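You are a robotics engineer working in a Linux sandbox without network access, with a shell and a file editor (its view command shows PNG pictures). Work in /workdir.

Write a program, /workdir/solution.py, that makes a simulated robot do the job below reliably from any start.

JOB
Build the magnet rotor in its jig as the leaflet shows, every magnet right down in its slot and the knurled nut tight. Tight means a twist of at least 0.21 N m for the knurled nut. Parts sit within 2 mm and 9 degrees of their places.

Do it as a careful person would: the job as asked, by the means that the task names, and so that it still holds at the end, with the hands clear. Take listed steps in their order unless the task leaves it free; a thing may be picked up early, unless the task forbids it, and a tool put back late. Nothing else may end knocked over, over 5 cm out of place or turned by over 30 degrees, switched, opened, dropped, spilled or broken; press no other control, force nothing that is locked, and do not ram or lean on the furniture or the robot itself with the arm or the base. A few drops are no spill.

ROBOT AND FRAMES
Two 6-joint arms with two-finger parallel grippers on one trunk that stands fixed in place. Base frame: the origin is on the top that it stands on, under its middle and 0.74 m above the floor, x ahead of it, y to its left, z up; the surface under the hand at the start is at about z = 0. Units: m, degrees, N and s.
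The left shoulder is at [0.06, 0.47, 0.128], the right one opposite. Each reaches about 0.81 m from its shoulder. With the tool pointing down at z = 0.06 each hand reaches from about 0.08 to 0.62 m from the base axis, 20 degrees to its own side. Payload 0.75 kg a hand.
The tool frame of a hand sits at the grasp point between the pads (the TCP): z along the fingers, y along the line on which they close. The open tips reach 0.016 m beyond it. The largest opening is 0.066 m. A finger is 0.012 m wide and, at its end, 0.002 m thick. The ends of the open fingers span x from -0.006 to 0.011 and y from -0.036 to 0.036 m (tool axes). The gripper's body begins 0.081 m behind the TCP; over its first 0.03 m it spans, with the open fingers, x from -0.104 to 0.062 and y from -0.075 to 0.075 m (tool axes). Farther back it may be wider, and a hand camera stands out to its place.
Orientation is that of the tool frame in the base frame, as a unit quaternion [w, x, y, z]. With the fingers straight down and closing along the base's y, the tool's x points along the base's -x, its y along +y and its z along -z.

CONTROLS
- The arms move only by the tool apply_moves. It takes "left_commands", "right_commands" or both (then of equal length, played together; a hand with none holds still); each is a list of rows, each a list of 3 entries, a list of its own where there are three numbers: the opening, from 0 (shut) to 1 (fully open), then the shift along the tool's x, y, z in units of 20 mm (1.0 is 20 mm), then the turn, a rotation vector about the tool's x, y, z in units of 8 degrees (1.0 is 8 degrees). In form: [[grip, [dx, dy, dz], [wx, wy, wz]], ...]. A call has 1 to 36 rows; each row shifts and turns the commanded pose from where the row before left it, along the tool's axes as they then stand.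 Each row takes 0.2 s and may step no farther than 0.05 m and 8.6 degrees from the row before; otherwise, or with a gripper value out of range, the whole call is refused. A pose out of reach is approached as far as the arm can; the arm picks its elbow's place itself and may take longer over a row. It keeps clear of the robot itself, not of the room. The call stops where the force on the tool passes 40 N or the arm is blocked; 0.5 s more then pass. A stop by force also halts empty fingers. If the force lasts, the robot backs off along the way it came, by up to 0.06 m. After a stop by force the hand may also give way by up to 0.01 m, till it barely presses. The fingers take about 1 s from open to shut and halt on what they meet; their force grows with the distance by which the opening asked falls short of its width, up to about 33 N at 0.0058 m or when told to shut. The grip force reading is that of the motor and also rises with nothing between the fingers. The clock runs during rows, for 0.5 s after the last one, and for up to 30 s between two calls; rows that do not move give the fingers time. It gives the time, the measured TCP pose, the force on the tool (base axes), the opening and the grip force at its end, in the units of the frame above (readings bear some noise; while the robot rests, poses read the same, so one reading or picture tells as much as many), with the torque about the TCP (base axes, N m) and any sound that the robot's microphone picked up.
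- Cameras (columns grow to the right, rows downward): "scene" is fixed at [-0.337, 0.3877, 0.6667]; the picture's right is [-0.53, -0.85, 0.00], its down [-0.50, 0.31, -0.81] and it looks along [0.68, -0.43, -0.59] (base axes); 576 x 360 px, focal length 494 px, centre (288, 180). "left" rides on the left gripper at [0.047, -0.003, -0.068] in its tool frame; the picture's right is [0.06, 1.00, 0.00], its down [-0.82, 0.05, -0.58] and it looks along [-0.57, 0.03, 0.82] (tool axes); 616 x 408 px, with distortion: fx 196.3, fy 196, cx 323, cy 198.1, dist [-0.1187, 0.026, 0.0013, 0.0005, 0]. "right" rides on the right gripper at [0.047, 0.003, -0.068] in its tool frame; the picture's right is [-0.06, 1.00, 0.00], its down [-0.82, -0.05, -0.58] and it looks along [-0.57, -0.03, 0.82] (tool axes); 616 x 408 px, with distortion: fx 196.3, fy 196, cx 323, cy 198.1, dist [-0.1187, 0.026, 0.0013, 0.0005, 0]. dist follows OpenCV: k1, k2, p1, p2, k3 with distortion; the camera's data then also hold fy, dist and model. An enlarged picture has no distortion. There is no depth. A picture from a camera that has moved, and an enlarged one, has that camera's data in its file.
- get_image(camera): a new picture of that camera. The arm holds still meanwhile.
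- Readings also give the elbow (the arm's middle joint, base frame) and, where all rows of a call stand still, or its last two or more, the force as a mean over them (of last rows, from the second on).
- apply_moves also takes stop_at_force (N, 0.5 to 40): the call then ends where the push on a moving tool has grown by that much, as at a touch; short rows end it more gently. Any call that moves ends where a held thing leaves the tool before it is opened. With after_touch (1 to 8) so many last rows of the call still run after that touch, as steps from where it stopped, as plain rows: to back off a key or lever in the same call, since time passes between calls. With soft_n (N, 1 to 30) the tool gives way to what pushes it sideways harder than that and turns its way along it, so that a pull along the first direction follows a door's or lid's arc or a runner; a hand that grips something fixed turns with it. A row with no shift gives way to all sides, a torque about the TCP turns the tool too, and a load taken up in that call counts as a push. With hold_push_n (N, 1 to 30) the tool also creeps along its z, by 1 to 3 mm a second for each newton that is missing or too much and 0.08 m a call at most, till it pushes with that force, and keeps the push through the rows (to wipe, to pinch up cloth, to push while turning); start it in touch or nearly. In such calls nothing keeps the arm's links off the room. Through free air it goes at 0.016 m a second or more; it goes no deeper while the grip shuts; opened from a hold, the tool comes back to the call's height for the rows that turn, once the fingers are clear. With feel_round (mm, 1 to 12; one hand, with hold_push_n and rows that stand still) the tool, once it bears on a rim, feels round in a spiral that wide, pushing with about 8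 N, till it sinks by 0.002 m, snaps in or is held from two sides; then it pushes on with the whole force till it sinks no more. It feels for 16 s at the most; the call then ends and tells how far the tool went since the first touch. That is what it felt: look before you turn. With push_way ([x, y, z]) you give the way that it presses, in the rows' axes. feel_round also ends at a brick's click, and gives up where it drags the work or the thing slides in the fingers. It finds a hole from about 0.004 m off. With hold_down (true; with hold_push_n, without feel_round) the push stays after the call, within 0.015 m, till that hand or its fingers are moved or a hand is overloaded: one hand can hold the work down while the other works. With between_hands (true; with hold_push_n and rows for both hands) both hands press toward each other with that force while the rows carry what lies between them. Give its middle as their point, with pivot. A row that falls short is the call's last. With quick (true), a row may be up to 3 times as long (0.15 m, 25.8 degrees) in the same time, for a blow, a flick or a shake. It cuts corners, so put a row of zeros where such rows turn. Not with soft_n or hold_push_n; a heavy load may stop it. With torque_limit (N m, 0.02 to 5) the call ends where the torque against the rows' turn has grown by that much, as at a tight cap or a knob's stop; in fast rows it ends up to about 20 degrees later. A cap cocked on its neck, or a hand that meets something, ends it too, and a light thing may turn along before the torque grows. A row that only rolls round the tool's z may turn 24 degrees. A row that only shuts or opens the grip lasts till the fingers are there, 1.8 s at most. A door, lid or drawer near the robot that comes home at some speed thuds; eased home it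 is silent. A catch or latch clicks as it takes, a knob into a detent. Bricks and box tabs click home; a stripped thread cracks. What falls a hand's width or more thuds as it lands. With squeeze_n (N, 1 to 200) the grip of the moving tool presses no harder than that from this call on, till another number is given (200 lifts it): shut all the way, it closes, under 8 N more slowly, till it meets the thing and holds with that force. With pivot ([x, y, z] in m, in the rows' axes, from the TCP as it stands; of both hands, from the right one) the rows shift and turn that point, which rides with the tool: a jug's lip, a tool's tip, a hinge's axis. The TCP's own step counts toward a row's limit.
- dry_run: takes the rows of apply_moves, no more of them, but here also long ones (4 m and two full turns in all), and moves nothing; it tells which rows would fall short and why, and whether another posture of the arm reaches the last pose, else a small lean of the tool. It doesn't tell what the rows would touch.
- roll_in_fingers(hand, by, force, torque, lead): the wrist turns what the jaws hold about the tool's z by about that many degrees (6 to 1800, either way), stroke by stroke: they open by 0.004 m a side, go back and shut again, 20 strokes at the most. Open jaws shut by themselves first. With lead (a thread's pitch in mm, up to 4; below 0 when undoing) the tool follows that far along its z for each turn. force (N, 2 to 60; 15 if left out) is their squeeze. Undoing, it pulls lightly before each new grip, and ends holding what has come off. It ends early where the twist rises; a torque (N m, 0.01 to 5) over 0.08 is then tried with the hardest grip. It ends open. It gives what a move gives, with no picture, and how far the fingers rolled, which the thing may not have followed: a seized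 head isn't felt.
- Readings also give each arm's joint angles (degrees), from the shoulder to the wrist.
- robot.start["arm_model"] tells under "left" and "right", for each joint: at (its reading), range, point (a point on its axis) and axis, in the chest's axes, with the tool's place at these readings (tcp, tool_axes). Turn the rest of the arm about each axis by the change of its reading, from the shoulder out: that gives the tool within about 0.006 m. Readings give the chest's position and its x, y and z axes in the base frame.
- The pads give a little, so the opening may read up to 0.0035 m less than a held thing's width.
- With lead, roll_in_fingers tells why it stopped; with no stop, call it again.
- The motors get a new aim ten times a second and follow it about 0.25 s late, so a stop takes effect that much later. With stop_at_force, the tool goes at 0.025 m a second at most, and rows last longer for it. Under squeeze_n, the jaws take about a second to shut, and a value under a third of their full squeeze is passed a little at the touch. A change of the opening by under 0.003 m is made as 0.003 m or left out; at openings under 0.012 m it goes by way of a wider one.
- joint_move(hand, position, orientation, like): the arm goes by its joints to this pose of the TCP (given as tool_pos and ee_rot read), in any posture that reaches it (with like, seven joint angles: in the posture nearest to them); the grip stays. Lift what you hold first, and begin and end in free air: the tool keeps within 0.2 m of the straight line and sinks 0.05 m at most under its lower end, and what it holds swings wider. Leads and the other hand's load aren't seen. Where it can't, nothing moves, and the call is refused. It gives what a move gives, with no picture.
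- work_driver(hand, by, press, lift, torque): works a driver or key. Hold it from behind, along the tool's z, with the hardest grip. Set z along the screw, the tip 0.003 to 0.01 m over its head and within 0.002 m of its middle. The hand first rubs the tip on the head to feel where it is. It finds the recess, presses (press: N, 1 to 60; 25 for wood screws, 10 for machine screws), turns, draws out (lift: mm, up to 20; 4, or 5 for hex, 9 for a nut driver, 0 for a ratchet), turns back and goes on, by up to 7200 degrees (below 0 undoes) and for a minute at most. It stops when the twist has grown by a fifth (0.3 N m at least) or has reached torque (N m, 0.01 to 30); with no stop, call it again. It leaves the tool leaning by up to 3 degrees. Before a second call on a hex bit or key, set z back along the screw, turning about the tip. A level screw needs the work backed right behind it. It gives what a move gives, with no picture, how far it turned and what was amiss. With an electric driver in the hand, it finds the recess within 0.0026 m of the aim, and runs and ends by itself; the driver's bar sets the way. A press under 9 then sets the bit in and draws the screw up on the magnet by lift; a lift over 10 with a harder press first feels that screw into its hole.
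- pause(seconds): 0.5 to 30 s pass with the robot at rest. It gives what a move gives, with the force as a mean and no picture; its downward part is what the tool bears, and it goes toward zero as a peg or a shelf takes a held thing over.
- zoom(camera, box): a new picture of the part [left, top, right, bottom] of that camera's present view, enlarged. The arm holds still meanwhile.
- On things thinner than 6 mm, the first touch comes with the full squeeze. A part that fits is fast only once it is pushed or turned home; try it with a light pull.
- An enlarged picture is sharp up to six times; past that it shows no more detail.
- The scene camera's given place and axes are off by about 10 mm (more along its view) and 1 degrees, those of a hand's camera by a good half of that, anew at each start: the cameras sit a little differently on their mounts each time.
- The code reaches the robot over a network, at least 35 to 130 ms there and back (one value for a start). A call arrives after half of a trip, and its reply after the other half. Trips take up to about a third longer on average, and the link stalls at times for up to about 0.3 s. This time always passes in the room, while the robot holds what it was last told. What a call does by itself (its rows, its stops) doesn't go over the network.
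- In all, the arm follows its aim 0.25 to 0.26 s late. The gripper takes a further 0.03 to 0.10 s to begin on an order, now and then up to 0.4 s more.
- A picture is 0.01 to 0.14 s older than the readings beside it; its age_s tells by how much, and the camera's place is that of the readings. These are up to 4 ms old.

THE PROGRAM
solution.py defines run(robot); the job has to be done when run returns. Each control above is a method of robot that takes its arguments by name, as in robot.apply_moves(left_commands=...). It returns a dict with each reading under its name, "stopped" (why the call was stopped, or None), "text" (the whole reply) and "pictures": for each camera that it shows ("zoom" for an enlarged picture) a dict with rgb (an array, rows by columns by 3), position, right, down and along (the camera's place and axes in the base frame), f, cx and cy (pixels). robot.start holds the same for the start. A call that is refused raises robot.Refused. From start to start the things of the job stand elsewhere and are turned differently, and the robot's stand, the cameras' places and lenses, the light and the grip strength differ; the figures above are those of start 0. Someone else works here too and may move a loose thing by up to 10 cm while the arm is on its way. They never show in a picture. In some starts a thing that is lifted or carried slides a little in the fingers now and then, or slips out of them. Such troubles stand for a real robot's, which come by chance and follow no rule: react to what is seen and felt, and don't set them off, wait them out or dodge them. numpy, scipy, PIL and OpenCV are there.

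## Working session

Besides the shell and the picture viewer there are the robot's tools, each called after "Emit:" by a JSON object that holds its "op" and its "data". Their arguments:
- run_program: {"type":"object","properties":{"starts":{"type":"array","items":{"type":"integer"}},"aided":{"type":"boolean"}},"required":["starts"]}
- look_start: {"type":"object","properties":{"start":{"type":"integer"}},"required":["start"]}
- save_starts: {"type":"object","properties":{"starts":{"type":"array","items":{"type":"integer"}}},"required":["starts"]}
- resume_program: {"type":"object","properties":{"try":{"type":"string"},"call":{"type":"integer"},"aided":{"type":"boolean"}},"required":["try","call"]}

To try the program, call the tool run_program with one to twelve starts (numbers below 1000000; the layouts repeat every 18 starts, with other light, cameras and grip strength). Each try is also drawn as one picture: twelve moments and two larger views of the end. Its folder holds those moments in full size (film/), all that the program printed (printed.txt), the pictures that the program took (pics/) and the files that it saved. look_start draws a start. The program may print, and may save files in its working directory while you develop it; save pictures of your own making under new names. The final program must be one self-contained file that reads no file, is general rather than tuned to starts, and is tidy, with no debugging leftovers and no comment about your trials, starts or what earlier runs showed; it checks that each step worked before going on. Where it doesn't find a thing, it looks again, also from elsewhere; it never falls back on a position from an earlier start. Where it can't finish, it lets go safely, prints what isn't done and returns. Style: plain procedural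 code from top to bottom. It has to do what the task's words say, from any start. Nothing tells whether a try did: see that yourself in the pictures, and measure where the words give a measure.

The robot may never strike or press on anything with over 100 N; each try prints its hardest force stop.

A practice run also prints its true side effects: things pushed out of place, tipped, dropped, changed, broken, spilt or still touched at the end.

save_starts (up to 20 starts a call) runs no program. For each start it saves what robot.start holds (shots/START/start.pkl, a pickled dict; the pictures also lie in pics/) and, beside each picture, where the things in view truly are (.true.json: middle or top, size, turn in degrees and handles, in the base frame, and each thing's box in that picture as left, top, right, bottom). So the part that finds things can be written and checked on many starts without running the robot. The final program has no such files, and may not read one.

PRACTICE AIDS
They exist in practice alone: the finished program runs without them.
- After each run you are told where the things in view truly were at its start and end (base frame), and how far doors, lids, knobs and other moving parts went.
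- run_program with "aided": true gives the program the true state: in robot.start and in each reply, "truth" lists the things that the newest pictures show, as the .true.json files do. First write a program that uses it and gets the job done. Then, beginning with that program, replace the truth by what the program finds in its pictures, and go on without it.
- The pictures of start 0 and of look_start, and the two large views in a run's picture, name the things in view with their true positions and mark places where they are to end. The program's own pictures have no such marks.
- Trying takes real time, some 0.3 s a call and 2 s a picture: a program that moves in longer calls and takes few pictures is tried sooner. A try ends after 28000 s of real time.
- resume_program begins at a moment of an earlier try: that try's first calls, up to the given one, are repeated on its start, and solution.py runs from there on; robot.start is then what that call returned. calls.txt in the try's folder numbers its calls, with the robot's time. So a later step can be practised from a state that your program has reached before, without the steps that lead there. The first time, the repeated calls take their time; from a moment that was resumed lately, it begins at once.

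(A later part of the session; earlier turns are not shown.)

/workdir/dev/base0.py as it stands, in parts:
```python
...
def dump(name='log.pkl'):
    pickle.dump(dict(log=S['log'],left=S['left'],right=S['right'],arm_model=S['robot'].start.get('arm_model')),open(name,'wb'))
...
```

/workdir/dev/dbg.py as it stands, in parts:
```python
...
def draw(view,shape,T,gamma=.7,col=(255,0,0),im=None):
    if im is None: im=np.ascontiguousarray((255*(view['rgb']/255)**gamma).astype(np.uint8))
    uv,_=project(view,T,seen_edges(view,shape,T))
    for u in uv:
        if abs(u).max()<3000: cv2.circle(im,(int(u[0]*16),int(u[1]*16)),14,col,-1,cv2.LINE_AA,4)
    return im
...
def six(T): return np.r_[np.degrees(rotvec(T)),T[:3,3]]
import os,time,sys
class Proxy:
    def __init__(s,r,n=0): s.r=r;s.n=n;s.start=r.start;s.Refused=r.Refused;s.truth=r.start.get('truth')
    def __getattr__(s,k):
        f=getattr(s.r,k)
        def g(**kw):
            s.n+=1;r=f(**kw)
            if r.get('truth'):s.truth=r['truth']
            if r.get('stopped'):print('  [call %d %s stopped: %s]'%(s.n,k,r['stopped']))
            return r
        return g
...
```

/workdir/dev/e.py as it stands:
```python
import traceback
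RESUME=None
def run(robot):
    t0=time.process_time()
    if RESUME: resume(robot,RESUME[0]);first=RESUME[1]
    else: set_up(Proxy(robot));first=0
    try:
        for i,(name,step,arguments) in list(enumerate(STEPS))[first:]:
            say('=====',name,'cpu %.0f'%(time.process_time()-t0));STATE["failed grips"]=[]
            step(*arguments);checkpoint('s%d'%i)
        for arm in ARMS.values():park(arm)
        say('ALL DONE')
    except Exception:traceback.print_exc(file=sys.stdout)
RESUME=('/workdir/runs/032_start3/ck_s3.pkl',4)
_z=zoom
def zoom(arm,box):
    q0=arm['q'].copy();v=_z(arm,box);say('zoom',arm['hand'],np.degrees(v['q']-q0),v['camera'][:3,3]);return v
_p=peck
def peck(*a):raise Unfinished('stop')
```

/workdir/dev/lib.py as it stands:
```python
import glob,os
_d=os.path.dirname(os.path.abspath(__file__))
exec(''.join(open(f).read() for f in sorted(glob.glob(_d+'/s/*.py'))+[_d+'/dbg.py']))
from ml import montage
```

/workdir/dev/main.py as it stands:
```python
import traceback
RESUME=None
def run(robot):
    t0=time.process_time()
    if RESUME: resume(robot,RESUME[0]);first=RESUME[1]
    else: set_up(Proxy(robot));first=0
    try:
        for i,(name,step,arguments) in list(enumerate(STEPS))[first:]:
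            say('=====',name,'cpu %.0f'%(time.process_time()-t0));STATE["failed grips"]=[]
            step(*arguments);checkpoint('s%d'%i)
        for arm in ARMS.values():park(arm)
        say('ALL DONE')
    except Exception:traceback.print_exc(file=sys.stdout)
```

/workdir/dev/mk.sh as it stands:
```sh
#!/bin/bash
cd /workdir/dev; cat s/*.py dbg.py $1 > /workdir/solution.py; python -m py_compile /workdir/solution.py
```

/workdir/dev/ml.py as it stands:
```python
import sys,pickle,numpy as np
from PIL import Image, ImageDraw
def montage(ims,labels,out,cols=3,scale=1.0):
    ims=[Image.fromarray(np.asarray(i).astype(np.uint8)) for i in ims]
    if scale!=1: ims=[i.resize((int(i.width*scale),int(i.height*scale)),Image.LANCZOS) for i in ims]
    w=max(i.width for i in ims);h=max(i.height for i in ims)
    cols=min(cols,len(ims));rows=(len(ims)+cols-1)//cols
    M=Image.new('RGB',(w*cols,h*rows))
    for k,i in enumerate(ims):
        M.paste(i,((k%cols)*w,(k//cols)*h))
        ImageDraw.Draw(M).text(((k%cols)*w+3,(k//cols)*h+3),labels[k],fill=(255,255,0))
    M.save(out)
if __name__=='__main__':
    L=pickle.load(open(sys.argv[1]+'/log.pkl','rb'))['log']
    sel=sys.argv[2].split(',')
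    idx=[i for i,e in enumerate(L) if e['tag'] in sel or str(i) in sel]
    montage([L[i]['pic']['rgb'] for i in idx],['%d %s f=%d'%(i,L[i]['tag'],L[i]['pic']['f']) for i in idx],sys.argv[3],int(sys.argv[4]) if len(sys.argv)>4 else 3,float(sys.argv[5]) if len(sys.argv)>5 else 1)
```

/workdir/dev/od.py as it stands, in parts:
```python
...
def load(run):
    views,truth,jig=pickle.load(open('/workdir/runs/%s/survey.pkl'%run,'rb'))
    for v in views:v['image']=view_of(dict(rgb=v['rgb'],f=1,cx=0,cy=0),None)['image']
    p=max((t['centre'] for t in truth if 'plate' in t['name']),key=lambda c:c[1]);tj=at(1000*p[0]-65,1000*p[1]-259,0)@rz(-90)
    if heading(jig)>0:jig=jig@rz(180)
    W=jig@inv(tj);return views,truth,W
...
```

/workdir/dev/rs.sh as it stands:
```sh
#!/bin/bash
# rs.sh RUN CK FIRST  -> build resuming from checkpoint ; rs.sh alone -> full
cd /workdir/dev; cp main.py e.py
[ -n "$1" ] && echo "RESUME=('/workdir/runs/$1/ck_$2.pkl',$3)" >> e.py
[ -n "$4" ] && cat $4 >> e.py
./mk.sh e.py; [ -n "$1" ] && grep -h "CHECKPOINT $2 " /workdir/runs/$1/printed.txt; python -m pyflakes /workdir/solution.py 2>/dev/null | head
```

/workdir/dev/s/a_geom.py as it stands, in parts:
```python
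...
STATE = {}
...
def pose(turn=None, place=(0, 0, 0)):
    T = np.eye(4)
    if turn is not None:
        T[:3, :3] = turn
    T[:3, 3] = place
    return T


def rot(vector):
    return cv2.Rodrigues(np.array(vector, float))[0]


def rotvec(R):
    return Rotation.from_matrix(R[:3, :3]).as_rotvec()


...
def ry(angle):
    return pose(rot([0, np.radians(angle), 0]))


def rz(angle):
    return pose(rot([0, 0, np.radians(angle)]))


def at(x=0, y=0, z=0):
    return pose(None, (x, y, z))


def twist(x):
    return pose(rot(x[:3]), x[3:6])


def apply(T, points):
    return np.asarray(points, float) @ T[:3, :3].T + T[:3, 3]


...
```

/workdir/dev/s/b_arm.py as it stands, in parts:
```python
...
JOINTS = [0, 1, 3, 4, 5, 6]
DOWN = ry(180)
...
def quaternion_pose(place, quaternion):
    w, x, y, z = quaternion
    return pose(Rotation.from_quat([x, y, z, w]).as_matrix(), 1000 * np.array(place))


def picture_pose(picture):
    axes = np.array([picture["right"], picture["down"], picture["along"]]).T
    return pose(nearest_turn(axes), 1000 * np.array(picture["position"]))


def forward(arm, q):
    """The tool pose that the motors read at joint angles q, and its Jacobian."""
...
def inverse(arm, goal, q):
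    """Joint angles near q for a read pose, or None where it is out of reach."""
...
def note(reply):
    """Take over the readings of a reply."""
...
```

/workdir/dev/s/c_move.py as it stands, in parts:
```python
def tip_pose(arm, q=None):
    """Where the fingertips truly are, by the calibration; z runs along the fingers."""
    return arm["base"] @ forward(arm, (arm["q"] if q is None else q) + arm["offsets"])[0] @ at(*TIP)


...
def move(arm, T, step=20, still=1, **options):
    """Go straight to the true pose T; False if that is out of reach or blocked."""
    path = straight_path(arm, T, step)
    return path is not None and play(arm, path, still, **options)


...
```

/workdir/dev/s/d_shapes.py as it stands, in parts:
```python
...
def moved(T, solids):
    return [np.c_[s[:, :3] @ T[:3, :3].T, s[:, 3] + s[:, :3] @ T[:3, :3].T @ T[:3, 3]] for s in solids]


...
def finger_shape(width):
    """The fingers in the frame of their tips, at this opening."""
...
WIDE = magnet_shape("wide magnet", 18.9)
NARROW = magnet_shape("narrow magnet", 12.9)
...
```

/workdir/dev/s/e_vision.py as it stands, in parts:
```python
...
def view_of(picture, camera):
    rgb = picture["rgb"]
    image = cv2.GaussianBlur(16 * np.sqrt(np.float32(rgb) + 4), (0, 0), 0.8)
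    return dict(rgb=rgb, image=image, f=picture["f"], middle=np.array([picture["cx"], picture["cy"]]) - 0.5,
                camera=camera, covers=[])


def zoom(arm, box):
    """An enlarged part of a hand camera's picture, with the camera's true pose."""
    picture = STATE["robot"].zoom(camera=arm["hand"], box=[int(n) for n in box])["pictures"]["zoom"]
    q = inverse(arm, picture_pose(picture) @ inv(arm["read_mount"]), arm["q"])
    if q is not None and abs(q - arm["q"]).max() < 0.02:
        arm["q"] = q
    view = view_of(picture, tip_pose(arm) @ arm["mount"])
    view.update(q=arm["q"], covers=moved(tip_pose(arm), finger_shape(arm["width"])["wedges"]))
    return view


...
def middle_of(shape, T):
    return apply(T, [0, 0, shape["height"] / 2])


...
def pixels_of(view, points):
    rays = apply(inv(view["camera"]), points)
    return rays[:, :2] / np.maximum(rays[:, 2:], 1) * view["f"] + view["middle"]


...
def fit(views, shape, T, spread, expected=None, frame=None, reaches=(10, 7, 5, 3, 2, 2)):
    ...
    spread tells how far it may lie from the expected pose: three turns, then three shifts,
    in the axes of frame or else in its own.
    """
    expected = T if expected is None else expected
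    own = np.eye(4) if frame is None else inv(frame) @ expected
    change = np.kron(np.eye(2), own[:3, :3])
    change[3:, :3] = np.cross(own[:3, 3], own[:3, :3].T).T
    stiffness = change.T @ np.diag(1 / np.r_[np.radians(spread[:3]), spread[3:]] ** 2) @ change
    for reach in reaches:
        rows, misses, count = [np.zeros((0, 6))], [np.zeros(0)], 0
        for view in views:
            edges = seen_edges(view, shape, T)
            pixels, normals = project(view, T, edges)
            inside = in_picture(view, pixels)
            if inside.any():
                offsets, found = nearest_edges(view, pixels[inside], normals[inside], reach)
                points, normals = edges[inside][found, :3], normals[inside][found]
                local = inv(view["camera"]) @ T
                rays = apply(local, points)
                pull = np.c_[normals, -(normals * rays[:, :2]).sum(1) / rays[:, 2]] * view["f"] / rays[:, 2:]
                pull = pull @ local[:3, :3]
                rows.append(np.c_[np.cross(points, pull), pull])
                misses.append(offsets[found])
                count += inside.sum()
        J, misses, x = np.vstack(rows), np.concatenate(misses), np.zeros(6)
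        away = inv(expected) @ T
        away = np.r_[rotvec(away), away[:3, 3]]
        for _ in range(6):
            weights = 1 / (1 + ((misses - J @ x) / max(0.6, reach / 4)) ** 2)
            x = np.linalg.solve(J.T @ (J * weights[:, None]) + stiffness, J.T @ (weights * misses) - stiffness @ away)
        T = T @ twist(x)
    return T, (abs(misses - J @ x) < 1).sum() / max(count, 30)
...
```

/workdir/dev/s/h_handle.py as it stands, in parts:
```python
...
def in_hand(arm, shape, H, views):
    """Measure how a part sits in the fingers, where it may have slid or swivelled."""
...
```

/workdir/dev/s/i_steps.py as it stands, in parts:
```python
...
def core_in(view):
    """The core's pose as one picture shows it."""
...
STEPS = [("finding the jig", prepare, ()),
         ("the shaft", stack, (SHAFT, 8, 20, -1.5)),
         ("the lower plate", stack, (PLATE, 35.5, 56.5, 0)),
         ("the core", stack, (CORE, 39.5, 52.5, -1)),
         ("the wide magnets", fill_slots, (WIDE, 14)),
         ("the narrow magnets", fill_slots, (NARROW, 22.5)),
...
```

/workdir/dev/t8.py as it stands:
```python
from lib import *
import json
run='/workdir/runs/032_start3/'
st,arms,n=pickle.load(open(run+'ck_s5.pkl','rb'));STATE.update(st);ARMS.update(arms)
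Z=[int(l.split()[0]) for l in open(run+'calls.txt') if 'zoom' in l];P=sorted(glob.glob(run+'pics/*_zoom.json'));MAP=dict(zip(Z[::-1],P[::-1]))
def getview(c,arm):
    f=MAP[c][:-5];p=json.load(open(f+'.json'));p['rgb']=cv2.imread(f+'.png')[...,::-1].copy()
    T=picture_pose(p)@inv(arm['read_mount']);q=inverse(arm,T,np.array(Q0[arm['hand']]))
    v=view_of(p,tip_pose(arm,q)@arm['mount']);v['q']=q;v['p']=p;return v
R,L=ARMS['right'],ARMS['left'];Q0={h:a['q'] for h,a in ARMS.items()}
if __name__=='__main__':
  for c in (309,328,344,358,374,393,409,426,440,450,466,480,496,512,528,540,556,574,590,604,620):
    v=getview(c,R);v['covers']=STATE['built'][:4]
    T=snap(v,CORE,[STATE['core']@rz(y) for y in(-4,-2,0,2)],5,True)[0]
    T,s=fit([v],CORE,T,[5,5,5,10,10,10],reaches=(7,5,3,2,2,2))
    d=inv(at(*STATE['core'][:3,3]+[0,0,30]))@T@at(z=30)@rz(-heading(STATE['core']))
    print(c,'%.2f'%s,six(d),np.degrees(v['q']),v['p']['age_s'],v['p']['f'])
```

Emit:
{"op": "resume_program", "data": {"try": "032_start3", "call": 286}}

```text
start 3: the program ran to its end; ended at 564 s after 24 calls; force stops 0; side effects: pm wide0 is still touched; picture: runs/033_start3/film.png
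truly, at the start (base frame, m): rotor shaft middle [0.422, 0.081, 0.042], turned 126.0 degrees; brass end plate middle [0.35, 0.359, 0.018], turned -90.0 degrees; brass end plate middle [0.35, 0.271, 0.018], turned -90.0 degrees; slotted rotor core middle [0.069, 0.273, 0.015], turned 5.0 degrees; wide magnet middle [0.343, -0.059, 0.019], turned -90.0 degrees; wide magnet middle [0.343, -0.103, 0.019], turned -90.0 degrees; wide magnet middle [0.343, -0.147, 0.019], turned -90.0 degrees; wide magnet middle [0.343, -0.191, 0.019], turned -90.0 degrees; narrow magnet middle [0.283, -0.059, 0.019], turned -90.0 degrees; narrow magnet middle [0.283, -0.103, 0.019], turned -90.0 degrees; narrow magnet middle [0.283, -0.147, 0.019], turned -90.0 degrees; narrow magnet middle [0.283, -0.191, 0.019], turned -90.0 degrees; knurled nut middle [0.228, 0.188, 0.008], turned -144.0 degrees; leaflet middle [0.607, 0.118, 0.133], turned -92.0 degrees
truly, at the end (base frame, m): rotor shaft middle [0.285, 0.1, 0.05], turned 89.0 degrees; brass end plate middle [0.285, 0.1, 0.038], turned -90.0 degrees; brass end plate middle [0.35, 0.271, 0.018], turned -90.0 degrees; slotted rotor core middle [0.285, 0.1, 0.055], turned 90.0 degrees; wide magnet middle [0.285, 0.085, 0.141], turned 0.0 degrees; wide magnet middle [0.343, -0.103, 0.019], turned -90.0 degrees; wide magnet middle [0.343, -0.147, 0.019], turned -90.0 degrees; wide magnet middle [0.343, -0.191, 0.019], turned -90.0 degrees; narrow magnet middle [0.283, -0.059, 0.019], turned -90.0 degrees; narrow magnet middle [0.283, -0.103, 0.019], turned -90.0 degrees; narrow magnet middle [0.283, -0.147, 0.019], turned -90.0 degrees; narrow magnet middle [0.283, -0.191, 0.019], turned -90.0 degrees; knurled nut middle [0.228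, 0.188, 0.008], turned -144.0 degrees; leaflet middle [0.607, 0.118, 0.133], turned -92.0 degrees
[286 502s] ===== the wide magnets cpu 0
[286 502s] candidates tray 0.38(301,-124,20 t0) 0.26(301,-81,20 t0) 0.08(361,-123,20 t0) 0.07(117,443,20 t0) 0.06(241,-124,20 t0)
[289 528s] zoom right [  0.33   0.27  -0.48  -0.14   0.37   0.47] [256.27 -242.67 199.67]
[291 532s] zoom right [  0.00   0.00   0.00   0.00   0.00   0.00] [200.23 -32.73 199.73]
[291 532s] confirm tray [300.56 -125.07  19.59] tilt 0 shares 0.99 0.97
[293 542s] plan wide magnet right True cost 11.7 w 18.9 [ -0.02 -25.00  -0.07 331.91 -59.10  24.86] [ 19.63 -19.59  88.54 270.61  87.67  60.78]
[297 548s] zoom right [  0.05   0.01  -0.11   0.06   0.12  -0.04] [240.18 -55.17 122.26]
[299 550s] zoom right [  0.04  -0.03  -0.08   0.12   0.11  -0.07] [249.81 -53.89 102.42]
[304 556s] shut [  1.07  -0.14  -0.05] w 17.9
[308 564s] zoom right [  0.00   0.00   0.00   0.00   0.00   0.00] [269.42  13.71 200.97]
[309 564s] zoom right [  0.00   0.00   0.00   0.00   0.00   0.00] [269.42  13.71 200.97]
[310 564s] zoom left [ -0.01   0.13  -0.09   0.27  -0.00  -0.18] [226.62 218.02 295.23]
[310 564s]   core 0.98 [ -0.02  -0.48   0.09   1.71   1.32  -0.17]
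[310 564s]   core 0.92 [ -0.06   0.32   0.07  -1.80   0.43  -0.84]
[310 564s] in hand wide magnet 0.87 [  0.02  -1.05   0.13   0.78   0.11   0.21]
Traceback (most recent call last):
  File "solution.py", line 1541, in run
    step(*arguments);checkpoint('s%d'%i)
    ~~~~^^^^^^^^^^^^
  File "solution.py", line 1404, in fill_slots
    fill_slot(shape, rz(yaw) @ at(radius) @ rz(90))
    ~~~~~~~~~^^^^^^^^^^^^^^^^^^^^^^^^^^^^^^^^^^^^^^
  File "solution.py", line 1391, in fill_slot
    put_magnet(arm, shape, H, inv(STATE["core"]) @ goal)
    ~~~~~~~~~~^^^^^^^^^^^^^^^^^^^^^^^^^^^^^^^^^^^^^^^^^^
  File "solution.py", line 1375, in put_magnet
    if peck(arm, T, offset, 30, (81 if beside_shaft else 75) - T[2, 3]):
       ~~~~^^^^^^^^^^^^^^^^^^^^^^^^^^^^^^^^^^^^^^^^^^^^^^^^^^^^^^^^^^^^
  File "solution.py", line 1550, in peck
    def peck(*a):raise Unfinished('stop')
                 ^^^^^^^^^^^^^^^^^^^^^^^^
<run_path>.Unfinished: stop
```

```bash
cd /workdir/dev; cat > x.py <<'EOF'
def zoom(arm, box):
    r=STATE["robot"].zoom(camera=arm["hand"], box=[int(n) for n in box]);picture = r["pictures"]["zoom"]
    q = inverse(arm, picture_pose(picture) @ inv(arm["read_mount"]), arm["q"]);h=arm['hand']
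    print(h,'reply',STATE['reply'][h+'_joint angles'],'note',np.degrees(arm['q']),'pic',None if q is None else np.degrees(q),[k for k in r if k!='pictures'][:8])
    print('   read vs pic',six(inv(arm['read'])@picture_pose(picture) @ inv(arm["read_mount"])),'read vs fwd',six(inv(arm['read'])@forward(arm,np.radians(STATE['reply'][h+'_joint angles'])[JOINTS])[0]))
    if q is not None:arm['q']=q
    view = view_of(picture, tip_pose(arm) @ arm["mount"])
    view.update(q=arm["q"], covers=moved(tip_pose(arm), finger_shape(arm["width"])["wedges"]))
    return view
def peck(*a):raise SystemExit
EOF
./rs.sh 032_start3 s3 4 x.py; sed -i 's/except Exception:traceback/except SystemExit:pass\n    except Exception:traceback/' main.py;  ./rs.sh 032_start3 s3 4 x.py
```

```text
CHECKPOINT s3 call 286 t 502.2
CHECKPOINT s3 call 286 t 502.2
```

Emit:
{"op": "resume_program", "data": {"try": "032_start3", "call": 286}}

```text
start 3: the program ran to its end; ended at 562 s after 23 calls; force stops 0; side effects: pm wide0 is still touched; picture: runs/034_start3/film.png
truly, at the start (base frame, m): rotor shaft middle [0.422, 0.081, 0.042], turned 126.0 degrees; brass end plate middle [0.35, 0.359, 0.018], turned -90.0 degrees; brass end plate middle [0.35, 0.271, 0.018], turned -90.0 degrees; slotted rotor core middle [0.069, 0.273, 0.015], turned 5.0 degrees; wide magnet middle [0.343, -0.059, 0.019], turned -90.0 degrees; wide magnet middle [0.343, -0.103, 0.019], turned -90.0 degrees; wide magnet middle [0.343, -0.147, 0.019], turned -90.0 degrees; wide magnet middle [0.343, -0.191, 0.019], turned -90.0 degrees; narrow magnet middle [0.283, -0.059, 0.019], turned -90.0 degrees; narrow magnet middle [0.283, -0.103, 0.019], turned -90.0 degrees; narrow magnet middle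 [0.283, -0.147, 0.019], turned -90.0 degrees; narrow magnet middle [0.283, -0.191, 0.019], turned -90.0 degrees; knurled nut middle [0.228, 0.188, 0.008], turned -144.0 degrees; leaflet middle [0.607, 0.118, 0.133], turned -92.0 degrees
truly, at the end (base frame, m): rotor shaft middle [0.285, 0.1, 0.05], turned 89.0 degrees; brass end plate middle [0.285, 0.1, 0.038], turned -90.0 degrees; brass end plate middle [0.35, 0.271, 0.018], turned -90.0 degrees; slotted rotor core middle [0.285, 0.1, 0.055], turned 90.0 degrees; wide magnet middle [0.285, 0.086, 0.14], turned 0.0 degrees; wide magnet middle [0.343, -0.103, 0.019], turned -90.0 degrees; wide magnet middle [0.343, -0.147, 0.019], turned -90.0 degrees; wide magnet middle [0.343, -0.191, 0.019], turned -90.0 degrees; narrow magnet middle [0.283, -0.059, 0.019], turned -90.0 degrees; narrow magnet middle [0.283, -0.103, 0.019], turned -90.0 degrees; narrow magnet middle [0.283, -0.147, 0.019], turned -90.0 degrees; narrow magnet middle [0.283, -0.191, 0.019], turned -90.0 degrees; knurled nut middle [0.228, 0.188, 0.008], turned -144.0 degrees; leaflet middle [0.607, 0.118, 0.133], turned -92.0 degrees
 -0.38]
right reply [76.2, 46.3, 0.0, 42.5, -31.1, 116.5, 21.7] note [ 76.23  46.32  42.53 -31.08 116.50  21.67] pic [ 76.24  46.84  41.38 -31.16 117.06  21.40] ['stopped', 'text', '1.68 times; it has an f, cx and cy of its own']
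   read vs pic [ -0.05   0.07   0.07  -0.82   0.20  -1.40] read vs fwd [ -0.01   0.01   0.10  -0.14  -0.35  -0.10]
[291 531s] confirm tray [300.27 -123.56  20.19] tilt 0 shares 0.99 0.97
[292 540s] plan wide magnet right True cost 11.2 w 18.9 [ -0.03 -25.00  -0.10 331.65 -57.62  25.46] [ 19.63 -19.59  88.54 270.61  87.67  60.78]
right reply [68.3, 22.7, 0.0, 90.3, -27.7, 58.0, 79.4] note [ 68.37  22.70  90.34 -27.70  57.96  79.40] pic [ 68.38  22.68  90.23 -27.59  58.08  79.36] ['stopped', 'text', '3.58 times; it has an f, cx and cy of its own']
   read vs pic [  0.06   0.13   0.08  -0.11   0.23  -0.62] read vs fwd [  0.11   0.05   0.09  -0.61  -0.29   0.05]
right reply [67.2, 24.8, 0.0, 90.9, -28.4, 55.0, 79.8] note [ 67.21  24.80  90.93 -28.42  55.01  79.80] pic [ 67.24  24.79  90.82 -28.34  55.13  79.75] ['stopped', 'text', '4.29 times; it has an f, cx and cy of its own']
   read vs pic [ -0.00   0.07   0.02  -0.05   0.36  -0.62] read vs fwd [ -0.03   0.04   0.03  -0.13   0.18  -0.10]
[303 554s] shut [ -0.24   0.81  -1.01] w 17.9
right reply [65.8, 34.0, 0.0, 55.8, 9.6, 65.6, -27.6] note [ 65.84  34.01  55.83   9.59  65.61 -27.64] pic [ 65.94  34.65  54.63   9.60  66.32 -27.45] ['stopped', 'text', '3.14 times; it has an f, cx and cy of its own']
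   read vs pic [ -0.17   0.15   0.06  -2.06   0.33   0.74] read vs fwd [  0.02  -0.01   0.12  -0.11  -0.42  -0.29]
right reply [65.8, 34.0, 0.0, 55.8, 9.6, 65.6, -27.6] note [ 65.94  34.65  54.63   9.60  66.32 -27.45] pic [ 65.94  34.65  54.62   9.60  66.33 -27.45] ['stopped', 'text', '3.52 times; it has an f, cx and cy of its own']
   read vs pic [ -0.17   0.15   0.06  -2.11   0.32   0.65] read vs fwd [  0.02  -0.01   0.12  -0.11  -0.42  -0.29]
left reply [47.1, -32.3, 0.0, 135.3, 27.1, 33.9, 140.8] note [ 47.12 -32.26 135.30  27.12  33.90 140.82] pic [ 47.14 -32.11 135.17  27.39  33.90 140.63] ['stopped', 'text', '3.12 times; it has an f, cx and cy of its own']
   read vs pic [ -0.15   0.09  -0.01   0.83   0.23   0.39] read vs fwd [  0.02   0.04   0.04   0.04  -0.14  -0.20]
[309 562s]   core 0.98 [ -0.14  -0.56   0.10  -0.14   0.69   0.25]
[309 562s]   core 0.93 [  0.00   0.27   0.06  -1.68   0.39  -0.91]
[309 562s] in hand wide magnet 0.87 [  0.40  -2.19   0.09  -0.34   0.08   0.59]
```

```bash
cd /workdir/dev; sed -i 's/    if q is not None and abs(q - arm\["q"\]).max() < 0.02:/    if q is not None:/' s/e_vision.py; cat > x.py <<'EOF'
def series(arm,T,tag):
    out=['%5.2f %5.2f %5.2f'%tuple((tip_pose(arm)-T)[:3,3])];t0=STATE['reply']['time']
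    for k in range(3):
        if k==0:
            v=zoom(arm,[280,180,340,220])
        else: note(STATE['robot'].pause(seconds=(0.5,2)[k-1]))
        out.append('%5.2f %5.2f %5.2f'%tuple((tip_pose(arm)-T)[:3,3]))
    print(tag,' | '.join(out),'q2 %.0f'%np.degrees(arm['q'][2]))
def peck(arm,T,offset,entry,end):
    for still in (1,2,5):
        print('still',still)
        for h in (85,44,38,33,39,33):
            P=at(z=h)@T;t=STATE['reply']['time'];move(arm,P,step=4+h/10,still=still);series(arm,P,'h%d dt %.1f'%(h,STATE['reply']['time']-t))
    raise SystemExit
EOF
./rs.sh 032_start3 s3 4 x.py
```

```text
CHECKPOINT s3 call 286 t 502.2
```

Emit:
{"op": "resume_program", "data": {"try": "032_start3", "call": 286}}

```text
start 3: the program ran to its end; ended at 657 s after 97 calls; force stops 0; side effects: pm wide0 is still touched; pm wide0 does not stay where it was left; picture: runs/035_start3/film.png
truly, at the start (base frame, m): rotor shaft middle [0.422, 0.081, 0.042], turned 126.0 degrees; brass end plate middle [0.35, 0.359, 0.018], turned -90.0 degrees; brass end plate middle [0.35, 0.271, 0.018], turned -90.0 degrees; slotted rotor core middle [0.069, 0.273, 0.015], turned 5.0 degrees; wide magnet middle [0.343, -0.059, 0.019], turned -90.0 degrees; wide magnet middle [0.343, -0.103, 0.019], turned -90.0 degrees; wide magnet middle [0.343, -0.147, 0.019], turned -90.0 degrees; wide magnet middle [0.343, -0.191, 0.019], turned -90.0 degrees; narrow magnet middle [0.283, -0.059, 0.019], turned -90.0 degrees; narrow magnet middle [0.283, -0.103, 0.019], turned -90.0 degrees; narrow magnet middle [0.283, -0.147, 0.019], turned -90.0 degrees; narrow magnet middle [0.283, -0.191, 0.019], turned -90.0 degrees; knurled nut middle [0.228, 0.188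, 0.008], turned -144.0 degrees; leaflet middle [0.607, 0.118, 0.133], turned -92.0 degrees
truly, at the end (base frame, m): rotor shaft middle [0.285, 0.1, 0.05], turned 89.0 degrees; brass end plate middle [0.285, 0.1, 0.038], turned -90.0 degrees; brass end plate middle [0.35, 0.271, 0.018], turned -90.0 degrees; slotted rotor core middle [0.285, 0.1, 0.055], turned 90.0 degrees; wide magnet middle [0.285, 0.086, 0.09], turned 0.0 degrees; wide magnet middle [0.343, -0.103, 0.019], turned -90.0 degrees; wide magnet middle [0.343, -0.147, 0.019], turned -90.0 degrees; wide magnet middle [0.343, -0.191, 0.019], turned -90.0 degrees; narrow magnet middle [0.283, -0.059, 0.019], turned -90.0 degrees; narrow magnet middle [0.283, -0.103, 0.019], turned -90.0 degrees; narrow magnet middle [0.283, -0.147, 0.019], turned -90.0 degrees; narrow magnet middle [0.283, -0.191, 0.019], turned -90.0 degrees; knurled nut middle [0.228, 0.188, 0.008], turned -144.0 degrees; leaflet middle [0.607, 0.118, 0.133], turned -92.0 degrees
[286 502s] ===== the wide magnets cpu 0
[286 502s] candidates tray 0.38(301,-124,20 t0) 0.26(301,-81,20 t0) 0.08(361,-123,20 t0) 0.07(117,443,20 t0) 0.06(241,-124,20 t0)
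[291 530s] confirm tray [301.50 -124.45  19.63] tilt 0 shares 0.99 0.99
[293 540s] plan wide magnet right True cost 11.7 w 18.9 [  0.05 -25.00   0.26 332.46 -58.30  24.90] [ 19.63 -19.59  88.54 270.61  87.67  60.78]
[305 554s] shut [  1.41  -1.21   0.37] w 17.9
[311 562s]   core 0.98 [ -0.13  -0.54   0.09  -0.16   0.81   0.58]
[311 562s]   core 0.92 [ -0.09   0.36   0.08  -1.92   0.24  -0.87]
[311 562s] in hand wide magnet 0.86 [ -0.56  -1.90   0.45  -0.32   0.26  -0.02]
still 1
h85 dt 1.5  0.36 -0.54 -0.08 | -0.07  1.51  0.68 |  0.37 -0.33  0.01 |  0.26 -0.15  0.02 q2 52
h44 dt 1.8 -0.28  0.16  2.03 | -0.82  2.48  2.46 | -0.28  0.16  1.43 | -0.30  0.03  0.34 q2 59
h38 dt 1.1  0.19  0.16 -0.18 | -0.15  2.03  0.64 |  0.18  0.04 -0.58 |  0.37 -0.36 -1.37 q2 61
h33 dt 1.0  1.08  0.37  1.02 |  0.41  2.43  1.76 |  1.09  0.15  0.62 |  0.58  0.03 -0.17 q2 61
h39 dt 1.0 -0.22 -1.51 -4.62 | -0.66  0.82 -4.04 | -0.31 -1.07 -3.73 |  0.01 -0.83 -2.15 q2 60
h33 dt 1.0  0.46  0.69  1.33 |  0.06  2.57  1.50 |  0.34  0.28  0.45 |  0.31 -0.06 -0.55 q2 61
still 2
h85 dt 2.0  0.47 -0.77 -3.47 | -0.08  1.38 -2.87 |  0.78 -0.74 -2.58 |  0.60 -0.31 -1.20 q2 52
h44 dt 2.0  0.64 -0.70  0.92 |  0.04  1.52  1.62 |  0.44 -0.84  0.42 |  0.02 -0.68 -0.67 q2 60
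h38 dt 1.2  0.76  0.19  1.32 |  0.10  2.14  1.85 |  0.44 -0.13  0.53 |  0.44 -0.45 -0.36 q2 60
h33 dt 1.2  0.80  0.35  0.62 |  0.20  2.27  1.29 |  0.70  0.24  0.22 |  0.17 -0.20 -0.66 q2 61
h39 dt 1.2 -0.10 -0.14 -1.63 | -0.66  1.92 -0.92 | -0.11 -0.01 -0.64 |  0.11  0.33  0.85 q2 60
h33 dt 1.2  0.67  0.92  2.32 |  0.00  3.01  2.86 |  0.66  0.69  1.82 |  0.56  0.26  0.84 q2 61
still 5
h85 dt 2.6 -0.79 -0.48 -3.55 | -0.80  1.57 -2.98 | -0.47 -0.24 -2.76 | -0.04 -0.08 -1.08 q2 52
h44 dt 2.5 -0.11  0.14  1.74 | -0.67  2.34  2.23 | -0.31  0.10  1.04 | -0.33 -0.23  0.15 q2 60
h38 dt 1.8  0.93 -0.36  1.11 |  0.41  1.61  1.47 |  0.83 -0.35  0.60 |  0.43 -0.50 -0.39 q2 60
h33 dt 1.8  0.44  0.49  2.70 |  0.09  2.51  3.11 |  0.44  0.28  2.31 |  0.51 -0.02  1.42 q2 61
h39 dt 1.8 -0.00 -1.23 -1.84 | -0.51  0.94 -0.93 | -0.20 -0.98 -0.94 | -0.07 -0.71  0.75 q2 60
h33 dt 1.8  0.37 -0.02  2.03 | -0.01  2.04  2.67 |  0.34 -0.13  1.64 |  0.15 -0.26  0.35 q2 61
```

```bash
cd /workdir/dev; python - <<'EOF'
s=open('dbg.py').read()
s=s.replace("            if r.get('truth'):s.truth=r['truth']\n","            if r.get('truth'):s.truth=r['truth']\n            LOG.append((s.n,k,kw,slimr(r)))\n")
s=s.replace("class Proxy:\n    def __init__(s,r,n=0): s.r=r;","LOG=[]\ndef slimr(r):return {k:({c:{a:b for a,b in p.items() if a!='rgb'} for c,p in v.items()} if k=='pictures' else v) for k,v in r.items() if k not in('text','truth')}\nclass Proxy:\n    def __init__(s,r,n=0): LOG.append((n,'start',{},slimr(r.start)));s.r=r;")
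open('dbg.py','w').write(s)
s=open('main.py').read()
s+="    pickle.dump(LOG,open('log.pkl','wb'))\n"
open('main.py','w').write(s)
EOF
cat > x.py <<'EOF'
del STEPS[1:]
EOF
./rs.sh "" "" "" x.py
```

```text
(no output)
```

Emit:
{"op": "run_program", "data": {"starts": [3,8]}}

```text
start 3: the program ran to its end; ended at 194 s after 101 calls; force stops 0; side effects: none; picture: runs/036_start3/film.png
truly, at the start (base frame, m): rotor shaft middle [0.422, 0.081, 0.042], turned 126.0 degrees; brass end plate middle [0.35, 0.359, 0.018], turned -90.0 degrees; brass end plate middle [0.35, 0.271, 0.018], turned -90.0 degrees; slotted rotor core middle [0.069, 0.273, 0.015], turned 5.0 degrees; wide magnet middle [0.343, -0.059, 0.019], turned -90.0 degrees; wide magnet middle [0.343, -0.103, 0.019], turned -90.0 degrees; wide magnet middle [0.343, -0.147, 0.019], turned -90.0 degrees; wide magnet middle [0.343, -0.191, 0.019], turned -90.0 degrees; narrow magnet middle [0.283, -0.059, 0.019], turned -90.0 degrees; narrow magnet middle [0.283, -0.103, 0.019], turned -90.0 degrees; narrow magnet middle [0.283, -0.147, 0.019], turned -90.0 degrees; narrow magnet middle [0.283, -0.191, 0.019], turned -90.0 degrees; knurled nut middle [0.228, 0.188, 0.008], turned -144.0 degrees; leaflet middle [0.607, 0.118, 0.133], turned -92.0 degrees
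truly, at the end (base frame, m): rotor shaft middle [0.422, 0.081, 0.042], turned 126.0 degrees; brass end plate middle [0.35, 0.359, 0.018], turned -90.0 degrees; brass end plate middle [0.35, 0.271, 0.018], turned -90.0 degrees; slotted rotor core middle [0.069, 0.273, 0.015], turned 5.0 degrees; wide magnet middle [0.343, -0.059, 0.019], turned -90.0 degrees; wide magnet middle [0.343, -0.103, 0.019], turned -90.0 degrees; wide magnet middle [0.343, -0.147, 0.019], turned -90.0 degrees; wide magnet middle [0.343, -0.191, 0.019], turned -90.0 degrees; narrow magnet middle [0.283, -0.059, 0.019], turned -90.0 degrees; narrow magnet middle [0.283, -0.103, 0.019], turned -90.0 degrees; narrow magnet middle [0.283, -0.147, 0.019], turned -90.0 degrees; narrow magnet middle [0.283, -0.191, 0.019], turned -90.0 degrees; knurled nut middle [0.228, 0.188, 0.008], turned -144.0 degrees
[0 0s] ===== finding the jig cpu 0
[33 66s] calibrated 11 1.00 0.88
[63 130s] calibrated 11 1.00 0.64
CHECKPOINT s0 call 100 t 189.1
[101 194s] ALL DONE

start 8: the program ran to its end; ended at 179 s after 100 calls; force stops 0; side effects: none; picture: runs/036_start8/film.png
truly, at the start (base frame, m): rotor shaft middle [0.365, -0.015, 0.042], turned -88.0 degrees; brass end plate middle [0.35, 0.309, 0.018], turned -90.0 degrees; brass end plate middle [0.35, 0.221, 0.018], turned -90.0 degrees; slotted rotor core middle [0.168, 0.063, 0.015], turned 110.0 degrees; wide magnet middle [0.343, -0.109, 0.019], turned -90.0 degrees; wide magnet middle [0.343, -0.153, 0.019], turned -90.0 degrees; wide magnet middle [0.343, -0.197, 0.019], turned -90.0 degrees; wide magnet middle [0.343, -0.241, 0.019], turned -90.0 degrees; narrow magnet middle [0.283, -0.109, 0.019], turned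 -90.0 degrees; narrow magnet middle [0.283, -0.153, 0.019], turned -90.0 degrees; narrow magnet middle [0.283, -0.197, 0.019], turned -90.0 degrees; narrow magnet middle [0.283, -0.241, 0.019], turned -90.0 degrees; knurled nut middle [0.267, 0.338, 0.008], turned 112.0 degrees; leaflet middle [0.606, -0.039, 0.133], turned -85.0 degrees
truly, at the end (base frame, m): rotor shaft middle [0.365, -0.015, 0.042], turned -88.0 degrees; brass end plate middle [0.35, 0.309, 0.018], turned -90.0 degrees; brass end plate middle [0.35, 0.221, 0.018], turned -90.0 degrees; slotted rotor core middle [0.168, 0.063, 0.015], turned 110.0 degrees; wide magnet middle [0.343, -0.109, 0.019], turned -90.0 degrees; wide magnet middle [0.343, -0.153, 0.019], turned -90.0 degrees; wide magnet middle [0.343, -0.197, 0.019], turned -90.0 degrees; wide magnet middle [0.343, -0.241, 0.019], turned -90.0 degrees; narrow magnet middle [0.283, -0.109, 0.019], turned -90.0 degrees; narrow magnet middle [0.283, -0.153, 0.019], turned -90.0 degrees; narrow magnet middle [0.283, -0.197, 0.019], turned -90.0 degrees; narrow magnet middle [0.283, -0.241, 0.019], turned -90.0 degrees; knurled nut middle [0.267, 0.338, 0.008], turned 112.0 degrees
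[0 0s] ===== finding the jig cpu 0
[33 61s] calibrated 11 1.00 0.55
[63 119s] calibrated 11 1.00 0.86
CHECKPOINT s0 call 99 t 173.3
[100 179s] ALL DONE
```

```bash
cd /workdir/dev; cat > t10.py <<'EOF'
from lib import *
import sys
for run in ('036_start3','036_start8'):
    log=pickle.load(open('/workdir/runs/%s/log.pkl'%run,'rb'));st,arms,n=pickle.load(open('/workdir/runs/%s/ck_s0.pkl'%run,'rb'))
    for h in('left','right'):
        arm=arms[h];D=[];last=None
        for n,k,kw,r in log:
            if h+'_tool_pos' in r:last=r
            for c,p in r.get('pictures',{}).items():
                if c==h or(c=='zoom' and kw['camera']==h):
                    D.append((n,quaternion_pose(last[h+'_tool_pos'],last[h+'_ee_rot']),picture_pose(p),np.radians(last[h+'_joint angles'])[JOINTS],c))
        print(run,h,len(D),set(d[4] for d in D))
        M=inv(D[0][1])@D[0][2]
        def res(x,mode):
            o=[]
            for n,Rd,P,q,c in D:
                pred=twist(x[6:12]*(mode>0))@Rd@M@twist(x[:6]) if mode<2 else at(*x[9:12])@Rd@M@twist(x[:6])
                if mode==3: pred=pose(rot(x[6:9])@pred[:3,:3],pred[:3,3])
                e=inv(pred)@P;o.append(np.r_[np.degrees(rotvec(e))*3,e[:3,3]])
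            return np.ravel(o)
        for mode in(0,1,2,3):
            s=least_squares(res,np.zeros(12),args=(mode,));print('  mode',mode,np.degrees(s.x[:3]),s.x[3:6],np.degrees(s.x[6:9]),s.x[9:],'rms',np.sqrt((s.fun.reshape(-1,6)**2).mean(0)))
        if h=='right' and run[-1]=='3':
            for n,Rd,P,q,c in D[:22]:print('    ',n,c,six(inv(Rd)@P@inv(M)),np.degrees(q))
EOF
python t10.py
```

```text
036_start3 left 29 {'left', 'zoom'}
  mode 0 [ -0.08   0.07   0.06] [  0.24  -0.24   0.05] [  0.00   0.00   0.00] [  0.00   0.00   0.00] rms [  0.34   0.21   0.20   0.20   0.21   0.14]
  mode 1 [ -0.07   0.07   0.08] [  0.21  -0.26   0.08] [ -0.06   0.02   0.00] [  0.08  -0.42   0.36] rms [  0.21   0.14   0.16   0.12   0.18   0.21]
  mode 2 [ -0.08   0.07   0.06] [  0.21  -0.27   0.06] [-58.76 -23.36  99.01] [  0.18  -0.13   0.06] rms [  0.34   0.21   0.20   0.10   0.15   0.14]
  mode 3 [ -0.06   0.06   0.10] [  0.21  -0.27   0.06] [ -0.12   0.03   0.01] [  0.18  -0.13   0.06] rms [  0.14   0.13   0.14   0.10   0.15   0.14]
036_start3 right 23 {'zoom', 'right'}
  mode 0 [ -0.01   0.09   0.10] [ -1.07   1.19   0.76] [  0.00   0.00   0.00] [  0.00   0.00   0.00] rms [  0.34   0.22   0.18   1.37   0.90   0.69]
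  mode 1 [ -0.00   0.10   0.07] [ -1.03   0.77   0.89] [ -0.06   0.06  -0.02] [ -1.57   0.94   0.78] rms [  0.16   0.16   0.12   0.12   0.19   0.23]
  mode 2 [ -0.01   0.09   0.10] [ -1.00   0.85   0.80] [-24.63  -8.65 258.26] [ -1.31   1.15   0.44] rms [  0.34   0.22   0.18   0.11   0.12   0.19]
  mode 3 [ -0.01   0.06   0.11] [ -1.00   0.85   0.80] [ -0.12   0.06   0.03] [ -1.31   1.15   0.44] rms [  0.10   0.14   0.10   0.11   0.12   0.19]
     0 right [ -0.00  -0.00  -0.00   0.00   0.00  -0.00] [ 56.20  45.00  21.80   0.00 114.10  56.10]
     37 zoom [ -0.26   0.11  -0.01  -2.29   0.38   0.42] [ 71.70   3.10 105.30 -10.60  37.80 -11.90]
     38 zoom [ -0.26   0.10  -0.01  -2.35   0.35   0.33] [ 71.70   3.10 105.30 -10.60  37.80 -11.90]
     40 zoom [  0.03   0.04   0.00   0.63  -0.79  -0.83] [ 79.00  51.10  26.80 -20.40  95.20 118.30]
     43 zoom [ -0.10  -0.18   0.12  -1.26  -2.95   0.15] [ 61.50  40.70  47.00  16.30  80.70 -167.40]
     44 zoom [ -0.10  -0.17   0.12  -1.24  -2.85   0.02] [ 61.50  40.70  47.00  16.30  80.70 -167.40]
     46 zoom [ -0.14  -0.09   0.08  -1.14  -2.71   0.36] [ 58.80  46.80  25.10  16.60  96.40 -164.50]
     48 zoom [ -0.16  -0.14   0.03  -1.18  -2.50  -0.04] [ 72.30  29.60  67.80  -4.90  61.10 -153.90]
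     49 zoom [ -0.16  -0.14   0.03  -1.27  -2.52  -0.18] [ 72.30  29.60  67.80  -4.90  61.10 -153.90]
     51 zoom [ -0.22  -0.12   0.02  -1.21  -2.72   0.01] [ 74.30  16.00  93.40 -12.70  34.80 -146.20]
     53 zoom [ -0.06   0.15   0.08  -2.44   0.25   0.23] [ 60.80  48.40  32.60  16.00  86.90 -30.80]
     55 zoom [ -0.22   0.11   0.01  -2.20   0.30  -0.19] [ 71.50  33.00  60.90  -4.60  64.60 -20.10]
     56 zoom [ -0.21   0.11   0.00  -2.15   0.38  -0.34] [ 71.50  33.00  60.90  -4.60  64.60 -20.10]
     58 zoom [ -0.04  -0.11   0.03   0.20  -2.24   0.25] [ 59.00  43.80  30.10  16.50  94.20 150.10]
     60 zoom [ -0.02  -0.10   0.00  -0.07  -2.32  -0.25] [ 71.60  28.20  69.10  -4.70  61.30 160.10]
     62 zoom [ -0.01  -0.14   0.00   0.26  -2.17  -0.19] [ 75.10   8.10  96.80 -12.50  39.30 168.90]
     63 zoom [ -0.01  -0.13  -0.01   0.21  -2.35  -0.30] [ 75.10   8.10  96.80 -12.50  39.30 168.90]
     68 zoom [ -0.25  -0.02   0.01  -3.05  -0.78  -0.26] [ 78.10 -28.10 112.90  -1.20  93.80 -58.10]
     70 zoom [ -0.16   0.07   0.10  -2.03   0.23  -0.20] [ 45.50 -15.70 102.90  -1.30  91.10 -45.60]
     72 zoom [ -0.11   0.07  -0.06  -2.03   0.16  -0.85] [ 39.70  -9.90  99.90 -11.00  76.60 -50.70]
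     74 zoom [ -0.16   0.06  -0.00  -2.37   0.51  -0.06] [ 41.10   6.00  82.00   3.40  75.80 -50.60]
     76 zoom [ -0.19   0.06   0.07  -2.28   0.56  -0.18] [ 61.70   9.00  74.60  -1.10  94.20 -29.20]
036_start8 left 29 {'left', 'zoom'}
  mode 0 [  0.11  -0.05  -0.05] [  0.37   0.45  -0.19] [  0.00   0.00   0.00] [  0.00   0.00   0.00] rms [  0.16   0.14   0.16   0.20   0.29   0.19]
  mode 1 [  0.10  -0.05  -0.05] [  0.37   0.44  -0.22] [  0.02  -0.03   0.00] [  0.14  -0.17  -0.21] rms [  0.14   0.12   0.15   0.13   0.22   0.14]
  mode 2 [  0.11  -0.05  -0.05] [  0.35   0.44  -0.22] [ 10.51 -204.21 193.10] [ -0.02  -0.26  -0.00] rms [  0.16   0.14   0.16   0.13   0.22   0.15]
  mode 3 [  0.10  -0.02  -0.10] [  0.35   0.44  -0.22] [  0.03  -0.04  -0.05] [ -0.02  -0.26  -0.00] rms [  0.14   0.10   0.15   0.13   0.22   0.15]
036_start8 right 23 {'zoom', 'right'}
  mode 0 [ -0.05  -0.04  -0.02] [ -1.74  -0.90   0.14] [  0.00   0.00   0.00] [  0.00   0.00   0.00] rms [  0.19   0.14   0.16   1.30   1.14   0.87]
  mode 1 [ -0.04  -0.02  -0.04] [ -1.62  -0.96  -0.07] [  0.04  -0.02  -0.03] [  0.96   2.05   0.11] rms [  0.11   0.12   0.12   0.20   0.16   0.18]
  mode 2 [ -0.05  -0.04  -0.02] [ -1.57  -1.01  -0.00] [603.55 -89.19 -19.49] [  0.82   1.72   0.25] rms [  0.19   0.14   0.16   0.20   0.16   0.16]
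  mode 3 [ -0.04  -0.00  -0.07] [ -1.57  -1.01  -0.00] [  0.07  -0.03  -0.07] [  0.82   1.72   0.25] rms [  0.09   0.13   0.11   0.20   0.16   0.16]
```

```bash
cd /workdir/dev; python - <<'EOF'
p='s/e_vision.py';s=open(p).read()
a=s.index('    q = inverse(arm, picture_pose(picture)');b=s.index('    view = view_of(picture, tip_pose(arm)')
s=s[:a]+s[b:]
s=s.replace('''    for reach in reaches:
        rows, misses, count = [np.zeros((0, 6))], [np.zeros(0)], 0
        for view in views:
''','''    sizes = np.array([view["f"] / apply(inv(view["camera"]), T[:3, 3])[2] for view in views])
    for reach in reaches:
        rows, misses, count = [np.zeros((0, 6))], [np.zeros(0)], 0
        for view, scale in zip(views, sizes.min() / sizes):
''')
s=s.replace('''                rows.append(np.c_[np.cross(points, pull), pull])
                misses.append(offsets[found])
''','''                rows.append(scale * np.c_[np.cross(points, pull), pull])
                misses.append(scale * offsets[found])
''')
open(p,'w').write(s)
EOF
cat > t9.py <<'EOF'
from t8 import *
import lib;lib.say=lambda *a:0
ims=[]
def D(view,shape,T,share=None,tag=''):
    if tag:
        im=draw(view,shape,T);c=np.int32(pixels_of(view,middle_of(shape,T)[None])[0]);r=int(22*view['f']/norm(view['camera'][:3,3]-T[:3,3]))
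        ims.append(cv2.resize(cv2.getRectSubPix(im,(2*r,2*r),(float(c[0]),float(c[1]))),(300,300),interpolation=cv2.INTER_CUBIC));print('%.2f'%share,end=' ')
lib.DEBUG=D
for c,shape,thick,t in((310,WIDE,0,25),(345,WIDE,1,25),(410,WIDE,1,20),(451,WIDE,1,20),(467,WIDE,1,20),(513,NARROW,0,25),(529,NARROW,0,25),(557,NARROW,1,25),(637,NARROW,1,25)):
    own,below,across=getview(c-2,R),getview(c-1,R),getview(c,L);R['q']=own['q']
    w=3.9 if thick else (17.9 if shape is WIDE else 11.8);fg=moved(tip_pose(R),finger_shape(w)['wedges'])
    for v in(own,below,across):v['covers']=list(fg)
    core,seen=core_in(below),core_in(across);across['camera']=core@inv(seen)@across['camera']
    G=at(z=24)@rz(0 if thick else 90)@ry(-t)@DOWN@at(z=3)
    H=in_hand(R,shape,inv(G),[own,across]);print(c,six(H@G))
montage(ims,['']*len(ims),'/workdir/m1.png',6,1)
EOF
python t9.py
```

```text
0.90 0.90 310 [ -0.26   0.84   0.08  -1.31   0.10   0.11]
0.92 0.92 345 [  0.68   2.96  -0.88   3.15   0.38  -0.17]
0.80 0.80 410 [ -0.28   2.97  -1.15   3.18   0.19   0.11]
0.76 0.76 451 [ -0.52   4.73  -0.97   3.62   0.22  -0.36]
0.93 0.93 467 [  0.96   8.48   0.78   5.03   0.07  -3.01]
0.91 0.91 513 [  0.73   1.27   1.22  -0.48   0.08   0.08]
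0.85 0.85 529 [ -0.69  -1.61   0.84   0.96   0.15   0.01]
0.90 0.90 557 [  1.07   1.51  -0.75  -0.02   0.36  -1.34]
1.00 1.00 637 [ -0.90   2.63  -0.45   1.23   0.09  -0.68]
```

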